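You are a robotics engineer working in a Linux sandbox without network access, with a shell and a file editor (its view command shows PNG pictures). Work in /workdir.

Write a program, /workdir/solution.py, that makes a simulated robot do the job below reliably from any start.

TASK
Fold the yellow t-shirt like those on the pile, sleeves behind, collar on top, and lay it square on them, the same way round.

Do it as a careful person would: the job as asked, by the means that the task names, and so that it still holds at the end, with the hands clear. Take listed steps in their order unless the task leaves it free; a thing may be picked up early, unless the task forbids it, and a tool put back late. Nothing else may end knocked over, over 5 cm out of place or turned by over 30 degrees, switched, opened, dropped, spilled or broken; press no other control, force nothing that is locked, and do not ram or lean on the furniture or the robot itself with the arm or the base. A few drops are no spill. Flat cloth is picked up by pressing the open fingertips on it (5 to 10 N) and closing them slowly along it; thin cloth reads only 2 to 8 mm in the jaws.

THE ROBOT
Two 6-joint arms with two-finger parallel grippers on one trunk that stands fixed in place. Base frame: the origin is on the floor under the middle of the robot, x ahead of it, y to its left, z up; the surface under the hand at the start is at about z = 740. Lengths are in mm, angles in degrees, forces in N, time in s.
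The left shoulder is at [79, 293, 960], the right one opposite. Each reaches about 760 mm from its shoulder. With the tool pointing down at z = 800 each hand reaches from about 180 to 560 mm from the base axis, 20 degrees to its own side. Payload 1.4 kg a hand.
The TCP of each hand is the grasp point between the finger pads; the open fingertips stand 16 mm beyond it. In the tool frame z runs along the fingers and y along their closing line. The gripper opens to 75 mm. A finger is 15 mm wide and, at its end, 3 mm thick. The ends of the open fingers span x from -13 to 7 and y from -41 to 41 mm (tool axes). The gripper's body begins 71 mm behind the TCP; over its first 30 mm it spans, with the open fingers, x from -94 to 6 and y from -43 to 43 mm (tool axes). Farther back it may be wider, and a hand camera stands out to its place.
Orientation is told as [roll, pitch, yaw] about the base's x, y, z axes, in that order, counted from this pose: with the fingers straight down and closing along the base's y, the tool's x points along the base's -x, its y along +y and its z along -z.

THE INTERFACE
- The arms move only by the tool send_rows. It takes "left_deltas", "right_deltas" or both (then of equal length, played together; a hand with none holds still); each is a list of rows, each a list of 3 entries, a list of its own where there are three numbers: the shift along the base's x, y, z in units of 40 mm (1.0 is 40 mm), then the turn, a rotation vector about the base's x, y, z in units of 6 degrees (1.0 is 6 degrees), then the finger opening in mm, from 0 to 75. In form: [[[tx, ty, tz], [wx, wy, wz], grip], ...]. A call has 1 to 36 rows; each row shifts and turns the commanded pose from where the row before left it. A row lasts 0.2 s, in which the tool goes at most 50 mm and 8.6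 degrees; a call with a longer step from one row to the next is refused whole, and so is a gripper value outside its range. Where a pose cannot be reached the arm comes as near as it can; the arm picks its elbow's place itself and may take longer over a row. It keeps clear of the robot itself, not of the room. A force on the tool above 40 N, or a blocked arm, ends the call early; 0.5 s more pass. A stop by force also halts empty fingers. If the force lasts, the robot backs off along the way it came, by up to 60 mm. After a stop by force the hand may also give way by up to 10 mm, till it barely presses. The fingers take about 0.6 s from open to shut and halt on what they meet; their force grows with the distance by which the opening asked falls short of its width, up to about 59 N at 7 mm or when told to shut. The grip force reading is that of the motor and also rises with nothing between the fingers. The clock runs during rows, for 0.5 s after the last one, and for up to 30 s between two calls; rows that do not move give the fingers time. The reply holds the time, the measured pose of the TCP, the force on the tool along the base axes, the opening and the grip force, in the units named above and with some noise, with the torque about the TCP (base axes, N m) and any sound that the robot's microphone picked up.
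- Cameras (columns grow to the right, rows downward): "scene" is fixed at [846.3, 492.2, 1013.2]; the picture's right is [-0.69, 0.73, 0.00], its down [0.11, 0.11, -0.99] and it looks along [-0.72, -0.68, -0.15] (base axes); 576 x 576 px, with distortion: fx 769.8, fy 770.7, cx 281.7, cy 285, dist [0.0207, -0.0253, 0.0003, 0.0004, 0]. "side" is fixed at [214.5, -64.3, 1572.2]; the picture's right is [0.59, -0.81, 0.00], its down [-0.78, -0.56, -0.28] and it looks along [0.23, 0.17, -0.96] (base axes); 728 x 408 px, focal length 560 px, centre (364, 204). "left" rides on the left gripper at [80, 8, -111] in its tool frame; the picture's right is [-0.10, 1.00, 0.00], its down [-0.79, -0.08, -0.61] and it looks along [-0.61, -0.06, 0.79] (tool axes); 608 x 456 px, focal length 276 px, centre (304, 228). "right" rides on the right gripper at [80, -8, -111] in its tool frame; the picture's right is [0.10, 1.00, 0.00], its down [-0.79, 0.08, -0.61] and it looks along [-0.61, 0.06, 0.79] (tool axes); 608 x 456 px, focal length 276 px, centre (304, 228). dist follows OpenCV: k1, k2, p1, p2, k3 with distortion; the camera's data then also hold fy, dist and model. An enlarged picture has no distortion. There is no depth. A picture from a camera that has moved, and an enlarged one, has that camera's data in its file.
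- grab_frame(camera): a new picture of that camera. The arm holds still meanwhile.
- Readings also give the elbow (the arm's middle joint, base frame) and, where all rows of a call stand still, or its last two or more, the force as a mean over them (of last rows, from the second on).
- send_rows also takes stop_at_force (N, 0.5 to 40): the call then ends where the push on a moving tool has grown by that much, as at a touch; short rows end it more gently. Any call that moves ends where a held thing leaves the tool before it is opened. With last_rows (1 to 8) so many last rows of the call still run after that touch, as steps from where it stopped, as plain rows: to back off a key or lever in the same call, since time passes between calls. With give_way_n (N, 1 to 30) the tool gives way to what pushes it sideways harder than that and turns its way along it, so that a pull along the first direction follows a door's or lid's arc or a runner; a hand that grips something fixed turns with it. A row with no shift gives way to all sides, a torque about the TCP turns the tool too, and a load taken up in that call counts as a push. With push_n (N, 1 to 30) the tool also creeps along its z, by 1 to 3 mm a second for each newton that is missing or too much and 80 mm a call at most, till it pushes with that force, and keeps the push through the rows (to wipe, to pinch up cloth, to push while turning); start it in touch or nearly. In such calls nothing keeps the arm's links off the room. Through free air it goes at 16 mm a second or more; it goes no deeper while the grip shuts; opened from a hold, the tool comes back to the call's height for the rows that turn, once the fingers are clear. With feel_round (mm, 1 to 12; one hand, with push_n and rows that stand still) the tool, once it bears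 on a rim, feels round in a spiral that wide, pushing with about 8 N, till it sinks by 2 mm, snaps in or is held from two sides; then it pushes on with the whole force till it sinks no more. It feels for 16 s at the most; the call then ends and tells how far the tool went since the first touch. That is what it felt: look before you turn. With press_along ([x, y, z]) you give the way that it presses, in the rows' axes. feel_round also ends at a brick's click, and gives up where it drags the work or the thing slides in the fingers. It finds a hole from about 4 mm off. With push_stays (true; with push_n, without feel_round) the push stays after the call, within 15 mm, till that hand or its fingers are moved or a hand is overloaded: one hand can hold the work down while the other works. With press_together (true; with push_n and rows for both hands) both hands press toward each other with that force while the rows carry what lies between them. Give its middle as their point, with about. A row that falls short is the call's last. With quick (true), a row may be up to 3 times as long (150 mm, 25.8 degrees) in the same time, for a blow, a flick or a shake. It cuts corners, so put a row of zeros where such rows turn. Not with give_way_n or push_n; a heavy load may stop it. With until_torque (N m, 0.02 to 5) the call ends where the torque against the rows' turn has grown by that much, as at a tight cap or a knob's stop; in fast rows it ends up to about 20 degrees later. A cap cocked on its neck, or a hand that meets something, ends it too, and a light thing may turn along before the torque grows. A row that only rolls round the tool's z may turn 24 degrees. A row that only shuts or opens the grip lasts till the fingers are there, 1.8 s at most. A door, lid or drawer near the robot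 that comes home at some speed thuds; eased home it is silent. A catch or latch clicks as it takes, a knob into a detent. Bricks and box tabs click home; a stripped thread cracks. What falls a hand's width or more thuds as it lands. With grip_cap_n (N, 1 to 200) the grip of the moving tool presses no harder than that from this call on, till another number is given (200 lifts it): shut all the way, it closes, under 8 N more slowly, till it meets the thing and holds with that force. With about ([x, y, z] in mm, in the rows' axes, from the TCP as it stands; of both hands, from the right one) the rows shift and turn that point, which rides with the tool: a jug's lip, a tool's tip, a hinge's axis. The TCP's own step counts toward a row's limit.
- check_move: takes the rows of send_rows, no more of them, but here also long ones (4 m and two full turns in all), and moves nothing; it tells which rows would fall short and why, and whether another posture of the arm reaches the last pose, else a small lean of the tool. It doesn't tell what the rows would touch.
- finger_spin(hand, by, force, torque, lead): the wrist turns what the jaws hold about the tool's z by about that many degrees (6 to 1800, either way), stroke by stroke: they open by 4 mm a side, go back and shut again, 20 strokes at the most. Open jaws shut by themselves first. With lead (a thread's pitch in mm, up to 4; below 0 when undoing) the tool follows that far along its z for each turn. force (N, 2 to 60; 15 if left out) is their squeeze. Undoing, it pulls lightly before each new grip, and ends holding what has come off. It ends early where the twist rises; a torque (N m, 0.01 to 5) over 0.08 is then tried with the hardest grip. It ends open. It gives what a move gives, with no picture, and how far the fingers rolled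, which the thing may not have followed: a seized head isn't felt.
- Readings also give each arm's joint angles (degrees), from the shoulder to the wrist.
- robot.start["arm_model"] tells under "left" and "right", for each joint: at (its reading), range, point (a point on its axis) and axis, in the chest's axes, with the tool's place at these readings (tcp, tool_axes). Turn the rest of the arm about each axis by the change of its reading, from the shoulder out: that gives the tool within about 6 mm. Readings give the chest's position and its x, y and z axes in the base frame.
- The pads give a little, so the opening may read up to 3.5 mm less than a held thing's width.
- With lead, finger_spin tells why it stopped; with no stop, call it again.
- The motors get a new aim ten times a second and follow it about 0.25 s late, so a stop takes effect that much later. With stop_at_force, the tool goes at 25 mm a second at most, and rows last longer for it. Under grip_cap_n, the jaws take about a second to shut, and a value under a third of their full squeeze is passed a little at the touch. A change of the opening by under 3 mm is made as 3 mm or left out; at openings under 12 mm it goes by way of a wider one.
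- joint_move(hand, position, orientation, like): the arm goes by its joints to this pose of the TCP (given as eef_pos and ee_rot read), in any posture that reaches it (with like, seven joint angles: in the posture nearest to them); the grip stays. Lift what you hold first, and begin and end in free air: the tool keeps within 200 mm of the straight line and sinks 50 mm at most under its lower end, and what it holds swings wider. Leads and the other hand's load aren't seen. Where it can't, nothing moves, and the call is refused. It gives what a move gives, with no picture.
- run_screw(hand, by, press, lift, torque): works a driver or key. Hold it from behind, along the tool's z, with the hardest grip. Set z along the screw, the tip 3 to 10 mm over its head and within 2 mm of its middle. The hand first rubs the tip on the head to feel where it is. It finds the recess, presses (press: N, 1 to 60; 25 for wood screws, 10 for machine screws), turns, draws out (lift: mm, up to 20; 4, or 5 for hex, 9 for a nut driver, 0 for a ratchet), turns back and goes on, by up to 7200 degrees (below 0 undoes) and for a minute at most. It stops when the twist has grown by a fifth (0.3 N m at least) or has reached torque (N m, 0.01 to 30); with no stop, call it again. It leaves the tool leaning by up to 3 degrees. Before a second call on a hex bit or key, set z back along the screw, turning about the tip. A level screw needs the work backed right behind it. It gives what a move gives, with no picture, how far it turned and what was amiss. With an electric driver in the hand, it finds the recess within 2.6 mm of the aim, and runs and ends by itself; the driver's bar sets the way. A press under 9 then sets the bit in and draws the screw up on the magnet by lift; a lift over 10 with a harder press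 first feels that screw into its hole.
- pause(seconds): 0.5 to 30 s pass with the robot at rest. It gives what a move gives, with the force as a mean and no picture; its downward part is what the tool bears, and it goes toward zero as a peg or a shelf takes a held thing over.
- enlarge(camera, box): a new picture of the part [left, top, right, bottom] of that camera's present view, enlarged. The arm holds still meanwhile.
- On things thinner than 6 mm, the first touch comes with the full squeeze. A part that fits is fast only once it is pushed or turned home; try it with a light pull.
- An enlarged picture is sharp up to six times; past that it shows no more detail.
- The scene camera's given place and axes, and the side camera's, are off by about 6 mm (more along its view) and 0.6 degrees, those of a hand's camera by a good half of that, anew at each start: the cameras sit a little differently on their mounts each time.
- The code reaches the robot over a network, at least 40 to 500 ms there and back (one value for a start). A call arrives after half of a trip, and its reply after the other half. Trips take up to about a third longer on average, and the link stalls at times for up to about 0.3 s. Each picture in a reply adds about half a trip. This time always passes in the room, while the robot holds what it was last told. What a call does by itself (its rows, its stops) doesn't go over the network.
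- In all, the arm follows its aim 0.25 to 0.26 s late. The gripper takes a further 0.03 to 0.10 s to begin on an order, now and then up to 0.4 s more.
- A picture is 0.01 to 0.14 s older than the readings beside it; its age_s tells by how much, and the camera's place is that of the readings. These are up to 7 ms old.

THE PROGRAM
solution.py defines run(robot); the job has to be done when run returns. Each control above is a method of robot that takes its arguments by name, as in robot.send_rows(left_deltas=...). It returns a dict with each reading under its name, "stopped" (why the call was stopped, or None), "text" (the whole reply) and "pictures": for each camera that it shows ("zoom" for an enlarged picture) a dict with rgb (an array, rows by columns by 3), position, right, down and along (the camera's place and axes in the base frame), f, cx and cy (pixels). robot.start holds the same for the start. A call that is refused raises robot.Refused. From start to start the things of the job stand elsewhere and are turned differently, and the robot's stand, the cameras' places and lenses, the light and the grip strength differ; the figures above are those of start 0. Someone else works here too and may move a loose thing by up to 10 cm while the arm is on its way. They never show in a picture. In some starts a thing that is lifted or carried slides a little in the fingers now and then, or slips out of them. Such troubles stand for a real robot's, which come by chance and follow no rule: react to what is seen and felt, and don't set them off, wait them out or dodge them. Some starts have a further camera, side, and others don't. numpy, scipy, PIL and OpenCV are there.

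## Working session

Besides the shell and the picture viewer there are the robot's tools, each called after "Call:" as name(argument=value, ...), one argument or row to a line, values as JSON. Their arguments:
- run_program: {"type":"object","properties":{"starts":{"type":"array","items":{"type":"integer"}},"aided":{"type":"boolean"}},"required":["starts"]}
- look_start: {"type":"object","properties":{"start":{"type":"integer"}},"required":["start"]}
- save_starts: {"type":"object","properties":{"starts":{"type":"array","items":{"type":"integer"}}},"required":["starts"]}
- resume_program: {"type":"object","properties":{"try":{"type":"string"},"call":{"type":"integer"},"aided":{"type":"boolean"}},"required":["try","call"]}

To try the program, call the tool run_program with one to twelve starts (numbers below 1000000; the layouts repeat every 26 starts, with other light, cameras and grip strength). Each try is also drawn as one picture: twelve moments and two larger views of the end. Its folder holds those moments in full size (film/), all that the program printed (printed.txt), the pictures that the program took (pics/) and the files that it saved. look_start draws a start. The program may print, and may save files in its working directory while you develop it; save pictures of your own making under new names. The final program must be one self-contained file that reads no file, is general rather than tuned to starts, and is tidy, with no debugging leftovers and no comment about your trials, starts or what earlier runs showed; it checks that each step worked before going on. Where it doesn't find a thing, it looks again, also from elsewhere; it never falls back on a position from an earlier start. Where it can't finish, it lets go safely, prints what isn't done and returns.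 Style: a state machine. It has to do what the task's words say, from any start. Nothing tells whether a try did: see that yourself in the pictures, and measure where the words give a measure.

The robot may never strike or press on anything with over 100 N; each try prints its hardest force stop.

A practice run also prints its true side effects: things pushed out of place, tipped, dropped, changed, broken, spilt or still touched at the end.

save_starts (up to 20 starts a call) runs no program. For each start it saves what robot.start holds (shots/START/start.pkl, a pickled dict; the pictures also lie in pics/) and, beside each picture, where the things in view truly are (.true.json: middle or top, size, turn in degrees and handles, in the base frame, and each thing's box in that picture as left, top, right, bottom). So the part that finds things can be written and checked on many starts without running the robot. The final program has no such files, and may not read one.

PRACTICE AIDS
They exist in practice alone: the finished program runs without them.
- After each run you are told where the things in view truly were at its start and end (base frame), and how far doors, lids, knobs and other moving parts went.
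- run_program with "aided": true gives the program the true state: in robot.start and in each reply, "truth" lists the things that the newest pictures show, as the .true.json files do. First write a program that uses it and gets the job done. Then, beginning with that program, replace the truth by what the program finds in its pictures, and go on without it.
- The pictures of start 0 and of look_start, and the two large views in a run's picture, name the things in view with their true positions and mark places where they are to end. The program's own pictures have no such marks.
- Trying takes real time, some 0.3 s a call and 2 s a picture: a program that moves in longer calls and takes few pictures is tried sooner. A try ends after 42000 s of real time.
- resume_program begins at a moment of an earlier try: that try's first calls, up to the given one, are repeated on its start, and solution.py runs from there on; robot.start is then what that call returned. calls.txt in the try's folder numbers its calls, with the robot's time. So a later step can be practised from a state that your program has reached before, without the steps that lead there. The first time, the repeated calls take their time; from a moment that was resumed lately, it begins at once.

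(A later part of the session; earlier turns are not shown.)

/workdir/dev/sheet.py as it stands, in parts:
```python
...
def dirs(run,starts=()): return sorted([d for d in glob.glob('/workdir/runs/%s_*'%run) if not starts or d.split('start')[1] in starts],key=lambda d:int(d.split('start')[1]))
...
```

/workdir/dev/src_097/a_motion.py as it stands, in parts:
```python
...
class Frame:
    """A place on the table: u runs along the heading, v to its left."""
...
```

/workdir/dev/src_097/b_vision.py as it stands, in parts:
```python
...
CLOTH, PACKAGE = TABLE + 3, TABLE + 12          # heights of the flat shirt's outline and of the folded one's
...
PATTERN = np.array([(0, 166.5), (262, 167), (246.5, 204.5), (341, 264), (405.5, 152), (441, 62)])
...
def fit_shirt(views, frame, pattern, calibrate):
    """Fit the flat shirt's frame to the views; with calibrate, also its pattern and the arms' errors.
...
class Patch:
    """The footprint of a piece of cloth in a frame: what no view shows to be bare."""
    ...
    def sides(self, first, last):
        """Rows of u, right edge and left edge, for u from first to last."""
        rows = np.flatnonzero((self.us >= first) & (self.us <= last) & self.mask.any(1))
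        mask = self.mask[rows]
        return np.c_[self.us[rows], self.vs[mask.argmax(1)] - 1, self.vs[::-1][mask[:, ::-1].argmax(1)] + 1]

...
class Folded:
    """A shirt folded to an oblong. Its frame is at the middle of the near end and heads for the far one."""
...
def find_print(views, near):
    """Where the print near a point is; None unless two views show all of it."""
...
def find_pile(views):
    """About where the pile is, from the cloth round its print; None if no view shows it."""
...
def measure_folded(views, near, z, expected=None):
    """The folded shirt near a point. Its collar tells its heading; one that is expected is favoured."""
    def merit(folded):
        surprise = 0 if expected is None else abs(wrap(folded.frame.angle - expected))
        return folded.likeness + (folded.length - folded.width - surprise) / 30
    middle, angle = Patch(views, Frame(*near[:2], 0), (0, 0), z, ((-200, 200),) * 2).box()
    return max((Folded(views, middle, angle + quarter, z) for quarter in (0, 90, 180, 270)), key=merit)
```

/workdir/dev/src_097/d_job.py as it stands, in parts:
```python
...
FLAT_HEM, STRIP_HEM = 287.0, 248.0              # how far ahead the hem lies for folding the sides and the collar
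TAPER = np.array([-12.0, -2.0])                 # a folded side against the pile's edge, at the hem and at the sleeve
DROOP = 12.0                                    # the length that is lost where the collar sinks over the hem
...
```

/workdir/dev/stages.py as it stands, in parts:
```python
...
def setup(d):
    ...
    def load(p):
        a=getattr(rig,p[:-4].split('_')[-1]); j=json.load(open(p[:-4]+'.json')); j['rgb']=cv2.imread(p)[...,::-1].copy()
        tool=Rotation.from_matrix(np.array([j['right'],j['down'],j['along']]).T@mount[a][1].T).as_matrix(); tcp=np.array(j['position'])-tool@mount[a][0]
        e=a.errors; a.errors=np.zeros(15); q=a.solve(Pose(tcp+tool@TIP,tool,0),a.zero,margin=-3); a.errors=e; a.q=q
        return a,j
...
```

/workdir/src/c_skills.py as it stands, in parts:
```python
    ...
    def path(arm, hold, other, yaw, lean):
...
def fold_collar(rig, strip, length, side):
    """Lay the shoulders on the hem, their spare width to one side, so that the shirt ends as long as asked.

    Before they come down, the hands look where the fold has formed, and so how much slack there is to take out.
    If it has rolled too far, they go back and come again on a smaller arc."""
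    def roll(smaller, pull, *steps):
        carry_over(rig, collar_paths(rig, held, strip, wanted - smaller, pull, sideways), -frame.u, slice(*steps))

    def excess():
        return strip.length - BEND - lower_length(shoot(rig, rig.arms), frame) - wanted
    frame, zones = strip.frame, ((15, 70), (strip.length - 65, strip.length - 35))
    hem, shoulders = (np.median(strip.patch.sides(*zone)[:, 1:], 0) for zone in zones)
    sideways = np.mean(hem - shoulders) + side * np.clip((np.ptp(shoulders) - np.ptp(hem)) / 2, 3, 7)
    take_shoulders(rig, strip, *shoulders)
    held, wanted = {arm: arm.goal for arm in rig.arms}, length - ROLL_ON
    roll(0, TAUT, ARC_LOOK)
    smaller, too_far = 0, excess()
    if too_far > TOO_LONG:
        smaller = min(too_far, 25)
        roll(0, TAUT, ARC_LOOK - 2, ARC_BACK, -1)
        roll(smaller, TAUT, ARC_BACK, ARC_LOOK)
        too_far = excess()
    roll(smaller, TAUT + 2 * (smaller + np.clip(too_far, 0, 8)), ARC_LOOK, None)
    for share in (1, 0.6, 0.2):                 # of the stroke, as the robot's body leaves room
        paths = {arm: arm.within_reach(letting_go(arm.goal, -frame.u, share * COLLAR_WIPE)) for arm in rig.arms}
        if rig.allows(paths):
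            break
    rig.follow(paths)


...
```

View /workdir/dev/v.jpg

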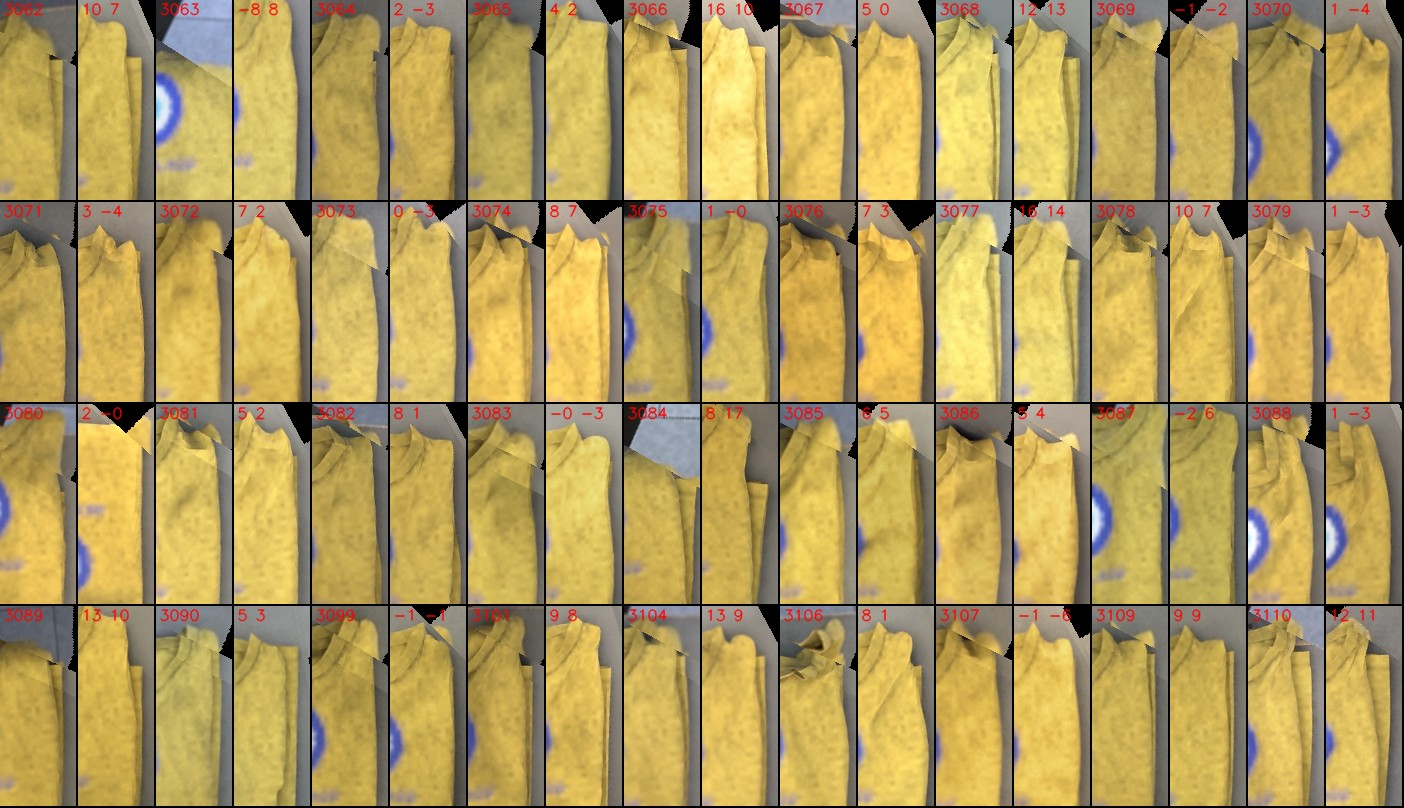

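```bash
cd /workdir && cat > dev/side2.py <<'EOF'
import sys; sys.path.insert(0,'/workdir/dev')
from stages import *
def one(d):
    P,pairs,get=setup(d); J=[json.load(open(p[:-4]+'.json'))['position'] for p in P]
    ks=[]; k=10
    while k+3<len(P):
        if all(J[k+i][2]>1000 and ('left','right')[i%2] in P[k+i] and abs(J[k+i][1])<160 for i in range(4)): ks.append(k); k+=4
        else: k+=1
    first=[k for k in range(10,len(P)-3) if all('right' in P[k+i] for i in range(4)) and 'left' not in P[k-1]][0]
    B=get(P[first:first+4]); m=find_print(B,np.r_[find_pile(B)[:2],802]); W=measure_folded(B,m,m[2]-5).width
    V1,V2,V3=(pairs(P[k:k+4]) for k in ks[-3:])
    best=max((fit_shirt(V1,Frame(287,y,a),PATTERN,False) for y,a in ((10,0),(20,4))),key=lambda r:r[2]); f=best[0]
    p=Patch(V1,f,(200,0)); e1=[np.median(-p.sides(*z)[:,1]) for z in ((15,90),(290,370),(378,405))]
    p=Patch(V2,f,(200,0)); e2=[np.median(p.sides(*z)[:,2]) for z in ((15,90),(290,370),(378,405))]; e3=[np.median(-p.sides(*z)[:,1]) for z in ((15,90),(378,405))]
    s=Folded(V3,np.array([468,5,743.]),0,CLOTH,300); hem,sh=(np.ptp(np.median(s.patch.sides(*zone)[:,1:],0)) for zone in ((15,70),(s.length-65,s.length-35)))
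    return [int(d[-4:]),100*best[2],W,*e1,*e2,*e3,hem,sh]
A=np.array(Pool(2).map(one,[d for r in sys.argv[1:] for d in dirs(r)])); pickle.dump(A,open('/workdir/dev/side2.pkl','wb'))
print('start share pileW | first hem mid sh | second hem mid sh | first again hem sh | hemW shW')
print('mean',A.mean(0)); print('sd',A.std(0)); print('min',A.min(0)); print('max',A.max(0))
def reg(n,y,*X):
    M=np.c_[np.ones(len(y)),np.array([x-x.mean() for x in X]).T]; c=np.linalg.lstsq(M,y,rcond=None)[0]; print(n,np.round(c,2).tolist(),'sd %.1f -> %.1f'%(y.std(),(y-M@c).std()))
reg('hemW~W,e1hem',A[:,11],A[:,2],A[:,3]); reg('shW~W,e1mid',A[:,12],A[:,2],A[:,4]); reg('shW~W,e1sh',A[:,12],A[:,2],A[:,5]); reg('shW~W,hem,mid,sh',A[:,12],A[:,2],A[:,3],A[:,4],A[:,5])
reg('spare~hem,mid,sh',A[:,12]-A[:,11],A[:,3],A[:,4],A[:,5]); reg('spare~sh-hem',A[:,12]-A[:,11],A[:,5]-A[:,3]); reg('2nd taper~1st',A[:,8]-A[:,6],A[:,5]-A[:,3])
EOF
python3 dev/side2.py 088 090 097
```

```text
multiprocessing.pool.RemoteTraceback: 
"""
Traceback (most recent call last):
  File "/workdir/dev/side2.py", line 11, in one
    V1,V2,V3=(pairs(P[k:k+4]) for k in ks[-3:])
    ^^^^^^^^
ValueError: not enough values to unpack (expected 3, got 0)
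"""

The above exception was the direct cause of the following exception:

Traceback (most recent call last):
  File "/workdir/dev/side2.py", line 17, in <module>
    A=np.array(Pool(2).map(one,[d for r in sys.argv[1:] for d in dirs(r)])); pickle.dump(A,open('/workdir/dev/side2.pkl','wb'))
               ~~~~~~~~~~~^^^^^^^^^^^^^^^^^^^^^^^^^^^^^^^^^^^^^^^^^^^^^^^^
ValueError: not enough values to unpack (expected 3, got 0)
```

```bash
cd /workdir && python3 - <<'EOF'
import glob,json
P=sorted(glob.glob('runs/097_start3110/pics/*.png'))
print(' '.join('%s%s'%(p.split('/')[-1][:5],[int(x) for x in json.load(open(p[:-4]+'.json'))['position']]) for p in P[14:50]).replace(', ',','))
EOF
```

```text
036_r[330,-475,1109] 041_r[374,-485,1103] 046_r[392,-259,1097] 050_r[347,-250,1106] 071_l[404,246,1038] 072_r[416,-233,1029] 076_l[473,247,1038] 077_r[485,-232,1031] 084_l[205,-90,925] 096_r[475,-165,896] 114_l[404,251,1036] 115_r[415,-224,1028] 119_l[474,252,1038] 120_r[484,-225,1032] 126_r[222,74,913] 137_l[471,178,911] 154_l[405,245,1037] 155_r[414,-231,1030] 160_l[475,247,1041] 161_r[485,-232,1032] 176_l[405,240,1036] 177_r[414,-236,1030] 182_l[474,242,1038] 183_r[484,-238,1033] 187_l[572,176,814] 188_r[587,-174,804] 201_l[300,174,896] 202_r[326,-198,891] 213_r[398,-120,1074] 217_r[429,-87,1072] 222_r[250,47,1069] 226_r[217,13,1074] 231_r[252,21,958] 244_r[436,-250,1072] 248_r[477,-230,1068] 252_r[357,-41,1059]
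```

```bash
cd /workdir && sed -i 's/abs(J\[k+i\]\[1\])<160/abs(J[k+i][1])<320/' dev/side2.py && python3 dev/side2.py 088 090 097 2>&1 | tail -14
```

```text
start share pileW | first hem mid sh | second hem mid sh | first again hem sh | hemW shW
mean [3081.7   57.6  181.7   77.8   84.6   84.1   73.5   89.2   88.8   83.4   74.9  161.9  170.3]
sd [  13.9    1.5    2.3    7.0    5.0    5.6    8.0    5.6    6.0    7.3    6.1    5.8    6.4]
min [3062.0   53.3  174.0   63.0   75.0   71.0   57.0   77.0   77.0   67.0   62.0  153.0  154.0]
max [3110.0   60.3  186.0  101.0   97.0   95.0   90.0   97.0   95.0  103.0   88.0  176.0  180.0]
hemW~W,e1hem [161.92, 0.5, 0.08] sd 5.8 -> 5.6
shW~W,e1mid [170.28, 1.04, 0.09] sd 6.4 -> 5.8
shW~W,e1sh [170.28, 0.94, 0.24] sd 6.4 -> 5.7
shW~W,hem,mid,sh [170.28, 1.43, -0.52, 0.09, 0.42] sd 6.4 -> 5.0
spare~hem,mid,sh [8.36, -0.37, -0.74, 1.24] sd 7.5 -> 6.3
spare~sh-hem [8.36, 0.59] sd 7.5 -> 6.4
2nd taper~1st [15.25, -0.35] sd 6.2 -> 5.7
```

```bash
cd /workdir && sed -i 's/TAPER = np.array(\[-12.0, -2.0\])/TAPER = np.array([-14.5, -1.5])/' src/d_job.py && sed -i 's|np.clip((np.ptp(shoulders) - np.ptp(hem)) / 2, 3, 7)|np.clip((np.ptp(shoulders) - np.ptp(hem) - 3) / 2, 2, 7)|' src/c_skills.py && dev/build.sh && diff solution.py dev/solution_097.py; awk 'length>120' solution.py; cp solution.py dev/solution_099.py; cp -r src dev/src_099
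```

```text
1128c1128
<     sideways = np.mean(hem - shoulders) + side * np.clip((np.ptp(shoulders) - np.ptp(hem) - 3) / 2, 2, 7)
---
>     sideways = np.mean(hem - shoulders) + side * np.clip((np.ptp(shoulders) - np.ptp(hem)) / 2, 3, 7)
1241c1241
< TAPER = np.array([-14.5, -1.5])                 # a folded side against the pile's edge, at the hem and at the sleeve
---
> TAPER = np.array([-12.0, -2.0])                 # a folded side against the pile's edge, at the hem and at the sleeve
```

Call:
run_program(
  starts=[3091,3092,3093,3094,3095,3096,3097,3098,3100,3102,3103,3136],
)

```text
start 3091: the program ran to its end; ended at 466 s after 304 calls; force stops 0; side effects: none; picture: runs/099_start3091/film.png
truly, at the start (base frame, mm): yellow t-shirt middle [487.0, -98.0, 742.0], its own corners (two of the hem, then the upper outer ends) [[237.0, -235.0, 742.0], [277.0, 95.0, 742.0], [631.0, 139.0, 743.0], [571.0, -362.0, 743.0]], the middle of its top edge [688.0, -122.0, 742.0], 100% lying open; folded yellow t-shirt middle [507.0, -489.0, 792.0], turned -118.0 degrees; folded yellow t-shirt middle [504.0, -492.0, 771.0], turned -117.0 degrees
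truly, at the end (base frame, mm): yellow t-shirt middle [493.0, -481.0, 815.0], its own corners (two of the hem, then the upper outer ends) [[571.0, -500.0, 812.0], [542.0, -527.0, 811.0], [536.0, -454.0, 813.0], [521.0, -495.0, 813.0]], the middle of its top edge [596.0, -534.0, 804.0], 28% lying open; folded yellow t-shirt middle [507.0, -489.0, 792.0], turned -118.0 degrees; folded yellow t-shirt middle [504.0, -492.0, 771.0], turned -117.0 degrees; folded yellow t-shirt middle [512.0, -490.0, 750.0], turned -120.0 degrees
The shirt lies folded on the pile.

start 3092: the program ran to its end; ended at 339 s after 302 calls; force stops 0; side effects: none; picture: runs/099_start3092/film.png
truly, at the start (base frame, mm): yellow t-shirt middle [505.0, 106.0, 742.0], its own corners (two of the hem, then the upper outer ends) [[291.0, -83.0, 742.0], [258.0, 248.0, 742.0], [594.0, 368.0, 743.0], [644.0, -134.0, 743.0]], the middle of its top edge [707.0, 126.0, 742.0], 100% lying open; folded yellow t-shirt middle [475.0, -348.0, 792.0], turned -101.0 degrees; folded yellow t-shirt middle [477.0, -363.0, 771.0], turned -100.0 degrees; folded yellow t-shirt middle [483.0, -356.0, 750.0], turned -102.0 degrees
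truly, at the end (base frame, mm): yellow t-shirt middle [461.0, -353.0, 815.0], its own corners (two of the hem, then the upper outer ends) [[551.0, -352.0, 813.0], [536.0, -379.0, 813.0], [498.0, -308.0, 811.0], [481.0, -398.0, 818.0]], the middle of its top edge [564.0, -381.0, 804.0], 27% lying open; folded yellow t-shirt middle [475.0, -348.0, 792.0], turned -101.0 degrees; folded yellow t-shirt middle [477.0, -363.0, 771.0], turned -100.0 degrees; folded yellow t-shirt middle [483.0, -356.0, 750.0], turned -102.0 degrees
The shirt lies folded on the pile.

start 3093: the program ran to its end; ended at 349 s after 301 calls; force stops 0; side effects: none; picture: runs/099_start3093/film.png
truly, at the start (base frame, mm): yellow t-shirt middle [540.0, 103.0, 742.0], its own corners (two of the hem, then the upper outer ends) [[302.0, -54.0, 742.0], [316.0, 279.0, 742.0], [666.0, 350.0, 743.0], [644.0, -154.0, 743.0]], the middle of its top edge [743.0, 94.0, 742.0], 100% lying open; folded yellow t-shirt middle [492.0, -352.0, 792.0], turned -91.0 degrees; folded yellow t-shirt middle [497.0, -359.0, 771.0], turned -90.0 degrees; folded yellow t-shirt middle [501.0, -355.0, 750.0], turned -93.0 degrees
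truly, at the end (base frame, mm): yellow t-shirt middle [479.0, -367.0, 816.0], its own corners (two of the hem, then the upper outer ends) [[577.0, -363.0, 812.0], [562.0, -385.0, 816.0], [509.0, -307.0, 812.0], [498.0, -416.0, 823.0]], the middle of its top edge [585.0, -368.0, 811.0], 25% lying open; folded yellow t-shirt middle [492.0, -352.0, 792.0], turned -91.0 degrees; folded yellow t-shirt middle [497.0, -359.0, 771.0], turned -90.0 degrees; folded yellow t-shirt middle [501.0, -355.0, 750.0], turned -93.0 degrees
The shirt lies folded on the pile.

start 3094: the program ran to its end; ended at 515 s after 369 calls; force stops 0; side effects: none; picture: runs/099_start3094/film.png
truly, at the start (base frame, mm): yellow t-shirt middle [519.0, 19.0, 742.0], its own corners (two of the hem, then the upper outer ends) [[313.0, -179.0, 742.0], [266.0, 151.0, 742.0], [597.0, 285.0, 743.0], [668.0, -215.0, 743.0]], the middle of its top edge [720.0, 47.0, 742.0], 100% lying open; folded yellow t-shirt middle [456.0, -316.0, 792.0], turned -99.0 degrees; folded yellow t-shirt middle [458.0, -329.0, 771.0], turned -98.0 degrees; folded yellow t-shirt middle [464.0, -325.0, 750.0], turned -100.0 degrees
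truly, at the end (base frame, mm): yellow t-shirt middle [443.0, -308.0, 817.0], its own corners (two of the hem, then the upper outer ends) [[540.0, -291.0, 812.0], [525.0, -347.0, 812.0], [439.0, -347.0, 811.0], [457.0, -289.0, 810.0]], the middle of its top edge [550.0, -329.0, 804.0], 26% lying open; folded yellow t-shirt middle [456.0, -316.0, 792.0], turned -99.0 degrees; folded yellow t-shirt middle [458.0, -329.0, 771.0], turned -98.0 degrees; folded yellow t-shirt middle [464.0, -325.0, 750.0], turned -100.0 degrees
Trouble in lay_on: the jaws do not hold all layers of the shirt
The shirt lies folded on the pile.

start 3095: the program ran to its end; ended at 340 s after 277 calls; force stops 0; side effects: none; picture: runs/099_start3095/film.png
truly, at the start (base frame, mm): yellow t-shirt middle [446.0, 56.0, 742.0], its own corners (two of the hem, then the upper outer ends) [[226.0, -126.0, 742.0], [204.0, 206.0, 742.0], [544.0, 315.0, 743.0], [577.0, -189.0, 743.0]], the middle of its top edge [648.0, 69.0, 742.0], 100% lying open; folded yellow t-shirt middle [297.0, -368.0, 792.0], turned -99.0 degrees; folded yellow t-shirt middle [299.0, -382.0, 771.0], turned -98.0 degrees; folded yellow t-shirt middle [305.0, -378.0, 750.0], turned -101.0 degrees
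truly, at the end (base frame, mm): yellow t-shirt middle [285.0, -369.0, 816.0], its own corners (two of the hem, then the upper outer ends) [[371.0, -361.0, 811.0], [349.0, -399.0, 816.0], [306.0, -333.0, 811.0], [305.0, -430.0, 819.0]], the middle of its top edge [395.0, -400.0, 804.0], 27% lying open; folded yellow t-shirt middle [297.0, -368.0, 792.0], turned -99.0 degrees; folded yellow t-shirt middle [299.0, -382.0, 771.0], turned -98.0 degrees; folded yellow t-shirt middle [305.0, -378.0, 750.0], turned -101.0 degrees
The shirt lies folded on the pile.

start 3096: the program ran to its end; ended at 443 s after 302 calls; force stops 0; side effects: none; picture: runs/099_start3096/film.png
truly, at the start (base frame, mm): yellow t-shirt middle [498.0, 139.0, 742.0], its own corners (two of the hem, then the upper outer ends) [[315.0, -81.0, 742.0], [232.0, 242.0, 742.0], [546.0, 412.0, 743.0], [672.0, -77.0, 743.0]], the middle of its top edge [694.0, 189.0, 742.0], 100% lying open; folded yellow t-shirt middle [540.0, -360.0, 792.0], turned -93.0 degrees
truly, at the end (base frame, mm): yellow t-shirt middle [524.0, -363.0, 815.0], its own corners (two of the hem, then the upper outer ends) [[606.0, -356.0, 811.0], [605.0, -389.0, 812.0], [542.0, -330.0, 812.0], [529.0, -401.0, 816.0]], the middle of its top edge [638.0, -367.0, 804.0], 28% lying open; folded yellow t-shirt middle [540.0, -360.0, 792.0], turned -93.0 degrees; folded yellow t-shirt middle [544.0, -369.0, 771.0], turned -91.0 degrees; folded yellow t-shirt middle [549.0, -365.0, 750.0], turned -94.0 degrees
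The shirt lies folded on the pile.

start 3097: the program ran to its end; ended at 312 s after 273 calls; force stops 0; side effects: none; picture: runs/099_start3097/film.png
truly, at the start (base frame, mm): yellow t-shirt middle [415.0, -22.0, 742.0], its own corners (two of the hem, then the upper outer ends) [[170.0, -168.0, 742.0], [198.0, 164.0, 742.0], [551.0, 220.0, 743.0], [508.0, -283.0, 743.0]], the middle of its top edge [617.0, -38.0, 742.0], 100% lying open; folded yellow t-shirt middle [382.0, -492.0, 792.0], turned -72.0 degrees; folded yellow t-shirt middle [388.0, -497.0, 771.0], turned -71.0 degrees; folded yellow t-shirt middle [391.0, -488.0, 750.0], turned -73.0 degrees
truly, at the end (base frame, mm): yellow t-shirt middle [371.0, -496.0, 816.0], its own corners (two of the hem, then the upper outer ends) [[458.0, -474.0, 812.0], [457.0, -494.0, 816.0], [384.0, -461.0, 811.0], [406.0, -468.0, 816.0]], the middle of its top edge [471.0, -458.0, 809.0], 25% lying open; folded yellow t-shirt middle [382.0, -492.0, 792.0], turned -72.0 degrees; folded yellow t-shirt middle [388.0, -497.0, 771.0], turned -71.0 degrees; folded yellow t-shirt middle [391.0, -488.0, 750.0], turned -73.0 degrees
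The shirt lies folded on the pile.

start 3098: the program ran to its end; ended at 352 s after 329 calls; force stops 0; side effects: none; picture: runs/099_start3098/film.png
truly, at the start (base frame, mm): yellow t-shirt middle [430.0, 33.0, 742.0], its own corners (two of the hem, then the upper outer ends) [[202.0, -138.0, 742.0], [195.0, 195.0, 742.0], [540.0, 288.0, 743.0], [550.0, -217.0, 743.0]], the middle of its top edge [633.0, 37.0, 742.0], 100% lying open; folded yellow t-shirt middle [444.0, -409.0, 792.0], turned -104.0 degrees; folded yellow t-shirt middle [445.0, -422.0, 771.0], turned -103.0 degrees; folded yellow t-shirt middle [451.0, -415.0, 750.0], turned -106.0 degrees
truly, at the end (base frame, mm): yellow t-shirt middle [434.0, -407.0, 817.0], its own corners (two of the hem, then the upper outer ends) [[511.0, -401.0, 812.0], [491.0, -444.0, 813.0], [439.0, -469.0, 813.0], [453.0, -469.0, 822.0]], the middle of its top edge [540.0, -447.0, 804.0], 27% lying open; folded yellow t-shirt middle [444.0, -409.0, 792.0], turned -104.0 degrees; folded yellow t-shirt middle [445.0, -422.0, 771.0], turned -103.0 degrees; folded yellow t-shirt middle [451.0, -415.0, 750.0], turned -106.0 degrees
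The shirt lies folded on the pile.

start 3100: the program ran to its end; ended at 349 s after 307 calls; force stops 0; side effects: none; picture: runs/099_start3100/film.png
truly, at the start (base frame, mm): yellow t-shirt middle [476.0, 107.0, 742.0], its own corners (two of the hem, then the upper outer ends) [[298.0, -116.0, 742.0], [208.0, 204.0, 742.0], [517.0, 381.0, 743.0], [655.0, -105.0, 743.0]], the middle of its top edge [671.0, 162.0, 742.0], 100% lying open; folded yellow t-shirt middle [319.0, -292.0, 792.0], turned -79.0 degrees; folded yellow t-shirt middle [325.0, -293.0, 771.0], turned -78.0 degrees; folded yellow t-shirt middle [329.0, -286.0, 750.0], turned -81.0 degrees
truly, at the end (base frame, mm): yellow t-shirt middle [307.0, -307.0, 814.0], its own corners (two of the hem, then the upper outer ends) [[399.0, -271.0, 813.0], [392.0, -310.0, 816.0], [318.0, -275.0, 814.0], [338.0, -325.0, 820.0]], the middle of its top edge [414.0, -276.0, 808.0], 29% lying open; folded yellow t-shirt middle [319.0, -292.0, 792.0], turned -79.0 degrees; folded yellow t-shirt middle [325.0, -293.0, 771.0], turned -78.0 degrees; folded yellow t-shirt middle [329.0, -286.0, 750.0], turned -81.0 degrees
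The shirt lies folded on the pile.

start 3102: the program ran to its end; ended at 315 s after 273 calls; force stops 0; side effects: none; picture: runs/099_start3102/film.png
truly, at the start (base frame, mm): yellow t-shirt middle [476.0, 73.0, 742.0], its own corners (two of the hem, then the upper outer ends) [[313.0, -161.0, 742.0], [202.0, 153.0, 742.0], [500.0, 349.0, 743.0], [668.0, -126.0, 743.0]], the middle of its top edge [667.0, 141.0, 742.0], 100% lying open; folded yellow t-shirt middle [367.0, -401.0, 792.0], turned -103.0 degrees; folded yellow t-shirt middle [368.0, -414.0, 771.0], turned -102.0 degrees; folded yellow t-shirt middle [374.0, -408.0, 750.0], turned -105.0 degrees
truly, at the end (base frame, mm): yellow t-shirt middle [358.0, -392.0, 817.0], its own corners (two of the hem, then the upper outer ends) [[444.0, -380.0, 810.0], [431.0, -446.0, 812.0], [374.0, -370.0, 809.0], [363.0, -461.0, 829.0]], the middle of its top edge [454.0, -444.0, 804.0], 27% lying open; folded yellow t-shirt middle [367.0, -401.0, 792.0], turned -103.0 degrees; folded yellow t-shirt middle [368.0, -414.0, 771.0], turned -102.0 degrees; folded yellow t-shirt middle [374.0, -408.0, 750.0], turned -105.0 degrees
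The shirt lies folded on the pile.

start 3103: the program ran to its end; ended at 410 s after 299 calls; force stops 0; side effects: none; picture: runs/099_start3103/film.png
truly, at the start (base frame, mm): yellow t-shirt middle [453.0, 81.0, 742.0], its own corners (two of the hem, then the upper outer ends) [[288.0, -152.0, 742.0], [180.0, 163.0, 742.0], [479.0, 357.0, 743.0], [644.0, -120.0, 743.0]], the middle of its top edge [644.0, 147.0, 742.0], 100% lying open; folded yellow t-shirt middle [415.0, -349.0, 792.0], turned -107.0 degrees; folded yellow t-shirt middle [415.0, -359.0, 771.0], turned -106.0 degrees; folded yellow t-shirt middle [422.0, -353.0, 750.0], turned -108.0 degrees
truly, at the end (base frame, mm): yellow t-shirt middle [401.0, -345.0, 816.0], its own corners (two of the hem, then the upper outer ends) [[469.0, -350.0, 812.0], [468.0, -390.0, 812.0], [418.0, -316.0, 812.0], [420.0, -392.0, 818.0]], the middle of its top edge [510.0, -379.0, 804.0], 27% lying open; folded yellow t-shirt middle [415.0, -349.0, 792.0], turned -107.0 degrees; folded yellow t-shirt middle [415.0, -359.0, 771.0], turned -106.0 degrees; folded yellow t-shirt middle [422.0, -353.0, 750.0], turned -108.0 degrees
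The shirt lies folded on the pile.

start 3136: the program ran to its end; ended at 341 s after 316 calls; force stops 0; side effects: none; picture: runs/099_start3136/film.png
truly, at the start (base frame, mm): yellow t-shirt middle [520.0, 83.0, 742.0], its own corners (two of the hem, then the upper outer ends) [[281.0, -73.0, 742.0], [297.0, 260.0, 742.0], [646.0, 329.0, 743.0], [623.0, -175.0, 743.0]], the middle of its top edge [723.0, 73.0, 742.0], 100% lying open; folded yellow t-shirt middle [421.0, -392.0, 792.0], turned -121.0 degrees; folded yellow t-shirt middle [418.0, -396.0, 771.0], turned -120.0 degrees; folded yellow t-shirt middle [426.0, -394.0, 750.0], turned -122.0 degrees
truly, at the end (base frame, mm): yellow t-shirt middle [402.0, -383.0, 816.0], its own corners (two of the hem, then the upper outer ends) [[475.0, -419.0, 813.0], [439.0, -452.0, 817.0], [419.0, -344.0, 812.0], [421.0, -406.0, 814.0]], the middle of its top edge [494.0, -436.0, 804.0], 28% lying open; folded yellow t-shirt middle [421.0, -393.0, 792.0], turned -121.0 degrees; folded yellow t-shirt middle [418.0, -396.0, 771.0], turned -120.0 degrees; folded yellow t-shirt middle [426.0, -394.0, 750.0], turned -122.0 degrees
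The shirt lies folded on the pile.
```

```bash
cd /workdir; ls; cmp solution.py dev/solution_099.py && echo same; wc solution.py; ls dev | head -80
```

```text
__pycache__
dev
pics
runs
shots
solution.py
src
start0
same
 1525 10342 80547 solution.py
__pycache__
arc
arc.py
arc2.pkl
arc2.py
arc3.py
arc4.pkl
arc4.py
arc5.py
arc_old
arcpics.py
arcs2.py
arcview.py
build.sh
cal3038.pkl
camfit.py
clean.py
cmp.py
collar_stats.py
conf.py
crop.py
dbg.py
dry.py
dry_old.py
e1.py
e10.py
e11.py
e2.py
e3.py
e4.py
e5.py
e6.py
e7.py
e8.py
e9.py
ed.py
ends.py
ends2.py
fin.py
final.py
final2.py
final3.py
fric.py
gf.pkl
globfit.py
halves.py
hm.py
hook.py
kin.py
laid.py
last.sh
len21.py
len22.py
lens.py
lib.py
loop.py
m_right.jpg
m_scene.jpg
m_side.jpg
meas.py
mont.py
obs.py
one75.py
pic.py
piles.pkl
relief.py
rep.sh
retry.py
shear.py
sheet.py
show.py
side1.pkl
side1.py
side2.pkl
side2.py
slv.py
snaps.py
solution_052.py
solution_055.py
solution_065.py
```

Call:
save_starts(
  starts=[3091,3092,3093,3094,3095,3096,3097,3098,3100,3102,3103,3136],
)

```text
shots/3091: start.pkl, pics/000_scene.true.json, pics/000_right.true.json, pics/000_left.true.json, pics/000_side.true.json
shots/3092: start.pkl, pics/000_scene.true.json, pics/000_right.true.json, pics/000_left.true.json, pics/000_side.true.json
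shots/3093: start.pkl, pics/000_scene.true.json, pics/000_right.true.json, pics/000_left.true.json, pics/000_side.true.json
shots/3094: start.pkl, pics/000_scene.true.json, pics/000_right.true.json, pics/000_left.true.json, pics/000_side.true.json
shots/3095: start.pkl, pics/000_scene.true.json, pics/000_right.true.json, pics/000_left.true.json, pics/000_side.true.json
shots/3096: start.pkl, pics/000_scene.true.json, pics/000_right.true.json, pics/000_left.true.json, pics/000_side.true.json
shots/3097: start.pkl, pics/000_scene.true.json, pics/000_right.true.json, pics/000_left.true.json, pics/000_side.true.json
shots/3098: start.pkl, pics/000_scene.true.json, pics/000_right.true.json, pics/000_left.true.json, pics/000_side.true.json
shots/3100: start.pkl, pics/000_scene.true.json, pics/000_right.true.json, pics/000_left.true.json, pics/000_side.true.json
shots/3102: start.pkl, pics/000_scene.true.json, pics/000_right.true.json, pics/000_left.true.json, pics/000_side.true.json
shots/3103: start.pkl, pics/000_scene.true.json, pics/000_right.true.json, pics/000_left.true.json, pics/000_side.true.json
shots/3136: start.pkl, pics/000_scene.true.json, pics/000_right.true.json, pics/000_left.true.json, pics/000_side.true.json
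```

```bash
cd /workdir; rm -f dev/v.jpg; cat dev/final3.py; python3 dev/final3.py 099
```

```text
"""final3.py RUN...: clean runs; outline before the draw-on and at the end, with a sheet (needs shots/START)"""
import sys; sys.path.insert(0,'/workdir/dev')
from final import *
def job3(d):
    P,pairs,get=setup(d); E,B,K=get(P[-4:]),get(P[-9:-5]),get(P[-13:-9]); n=d.split('start')[1]
    near=find_pile(E); mark=find_print(B,np.r_[near[:2],802]); pile=measure_folded(B,mark,mark[2]-5); f=Frame(*pile.middle()[:2],pile.frame.angle)
    pk=measure_folded(K,np.r_[pile.frame.point(pile.length/2,STAGE)[:2],764],PACKAGE,pile.frame.angle); g=Frame(*pk.middle()[:2],pk.frame.angle)
    us,b=profile(K,g,752); _,e=profile(E,f,mark[2]+12); m=np.abs(us)<100
    im=above(E,f,mark[2]+18,1.0,135,125)
    cv2.rectangle(im,(125-93,135-110),(125+93,135+110),(0,0,255),1)
    return [int(n),np.nanmax(b[:,m],1).sum(),*np.nanmax(e[:,m],1),*ends(E,f,mark[2]+10)],[label(above(K,g,758,1.0,135,108),n),im]
if __name__=='__main__':
    D=[d for r in sys.argv[1:] for d in dirs(r) if 'is not' not in open(d+'/printed.txt').read().split('\n')[-2]]
    R=Pool(2).map(job3,D); A=np.array([r[0] for r in R]); A=np.c_[A,A[:,2]+A[:,3],A[:,4]+A[:,5]]
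    fmt='%s before %.0f | R%.0f L%.0f N%.0f F%.0f | end %.0fx%.0f'
    for a in A: print(fmt%(int(a[0]),*a[1:]))
    print(fmt%('mean',*A[:,1:].mean(0)),'(pile R93 L92 N110 F109, 186x219)'); print(fmt%('sd  ',*A[:,1:].std(0)))
    ims=[i for r in R for i in r[1]]; cv2.imwrite('/workdir/dev/v.jpg',grid([ims[k:k+6] for k in range(0,len(ims),6)]),[cv2.IMWRITE_JPEG_QUALITY,88])
3091 before 180 | R94 L100 N115 F117 | end 193x232
3092 before 183 | R96 L94 N111 F109 | end 190x220
3093 before 177 | R100 L94 N107 F105 | end 193x212
3094 before 185 | R94 L108 N109 F111 | end 202x220
3095 before 186 | R98 L94 N109 F117 | end 193x226
3096 before 188 | R98 L94 N111 F111 | end 191x222
3097 before 171 | R90 L96 N113 F107 | end 186x220
3098 before 180 | R94 L98 N113 F117 | end 191x230
3100 before 189 | R108 L100 N113 F109 | end 208x222
3102 before 180 | R94 L112 N103 F111 | end 206x214
3103 before 192 | R96 L100 N113 F115 | end 196x228
3136 before 184 | R94 L112 N119 F109 | end 206x228
mean before 183 | R96 L100 N111 F112 | end 196x223 (pile R93 L92 N110 F109, 186x219)
sd   before 5 | R4 L6 N4 F4 | end 7x6
```

View /workdir/dev/v.jpg

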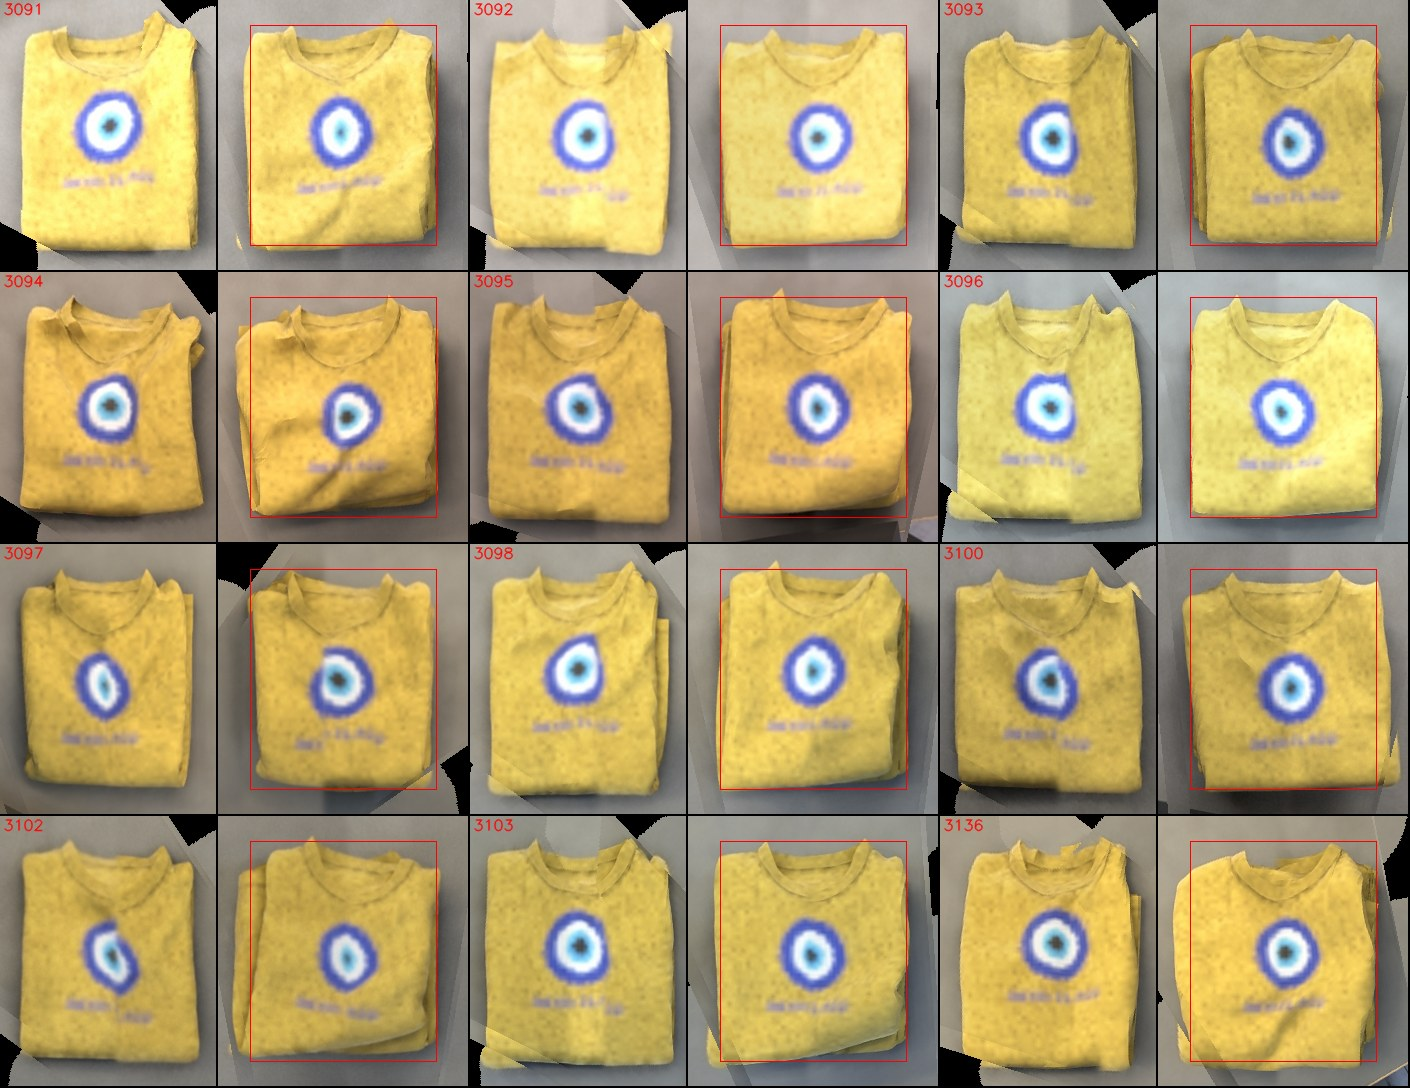

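```bash
cd /workdir; cat dev/zoom_end.py; rm -f dev/v.jpg; python3 dev/zoom_end.py 099_3102 099_3094 099_3136
```

```text
import sys; sys.path.insert(0,'/workdir/dev')
from final3 import *
def one(spec):
    d=dirs(spec[:3],[spec[4:]])[0]; P,pairs,get=setup(d); E,B=get(P[-4:]),get(P[-9:-5])
    near=find_pile(E); mark=find_print(B,np.r_[near[:2],802]); pile=measure_folded(B,mark,mark[2]-5); f=Frame(*pile.middle()[:2],pile.frame.angle)
    im=above(E,f,mark[2]+14,0.5,130,120)
    for k in range(0,480,20): cv2.line(im,(k,512),(k,520),(0,0,255),1); cv2.line(im,(k,0),(k,8),(0,0,255),1)
    return label(im,spec[4:])
cv2.imwrite('/workdir/dev/v.jpg',grid([Pool(2).map(one,sys.argv[1:])]),[cv2.IMWRITE_JPEG_QUALITY,92])
```

View /workdir/dev/v.jpg

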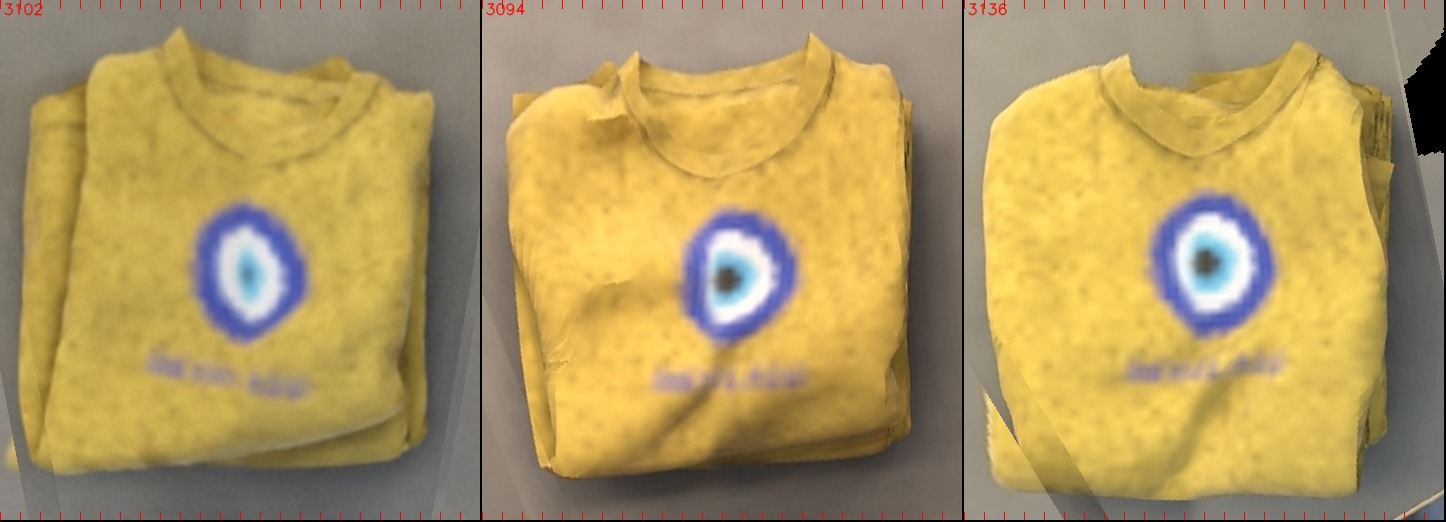

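```bash
cd /workdir; ls src; wc -l src/*; cat dev/build.sh; ls runs | tail -15; cat runs/*099*3102*/printed.txt
```

```text
a_motion.py
b_vision.py
c_skills.py
d_job.py
  415 src/a_motion.py
  366 src/b_vision.py
  452 src/c_skills.py
  292 src/d_job.py
 1525 total
#!/bin/bash
# usage: build.sh [variant files]  -> /workdir/solution.py ; without arguments the clean program
cd /workdir
if [ $# -gt 0 ]; then cat src/[a-y]_*.py dev/hook.py "$@" > ${TARGET:-solution.py}; else cat src/[a-y]_*.py > ${TARGET:-solution.py}; fi
python3 -m py_compile ${TARGET:-solution.py}
097_start3107
097_start3109
097_start3110
099_start3091
099_start3092
099_start3093
099_start3094
099_start3095
099_start3096
099_start3097
099_start3098
099_start3100
099_start3102
099_start3103
099_start3136
The shirt lies folded on the pile.
```

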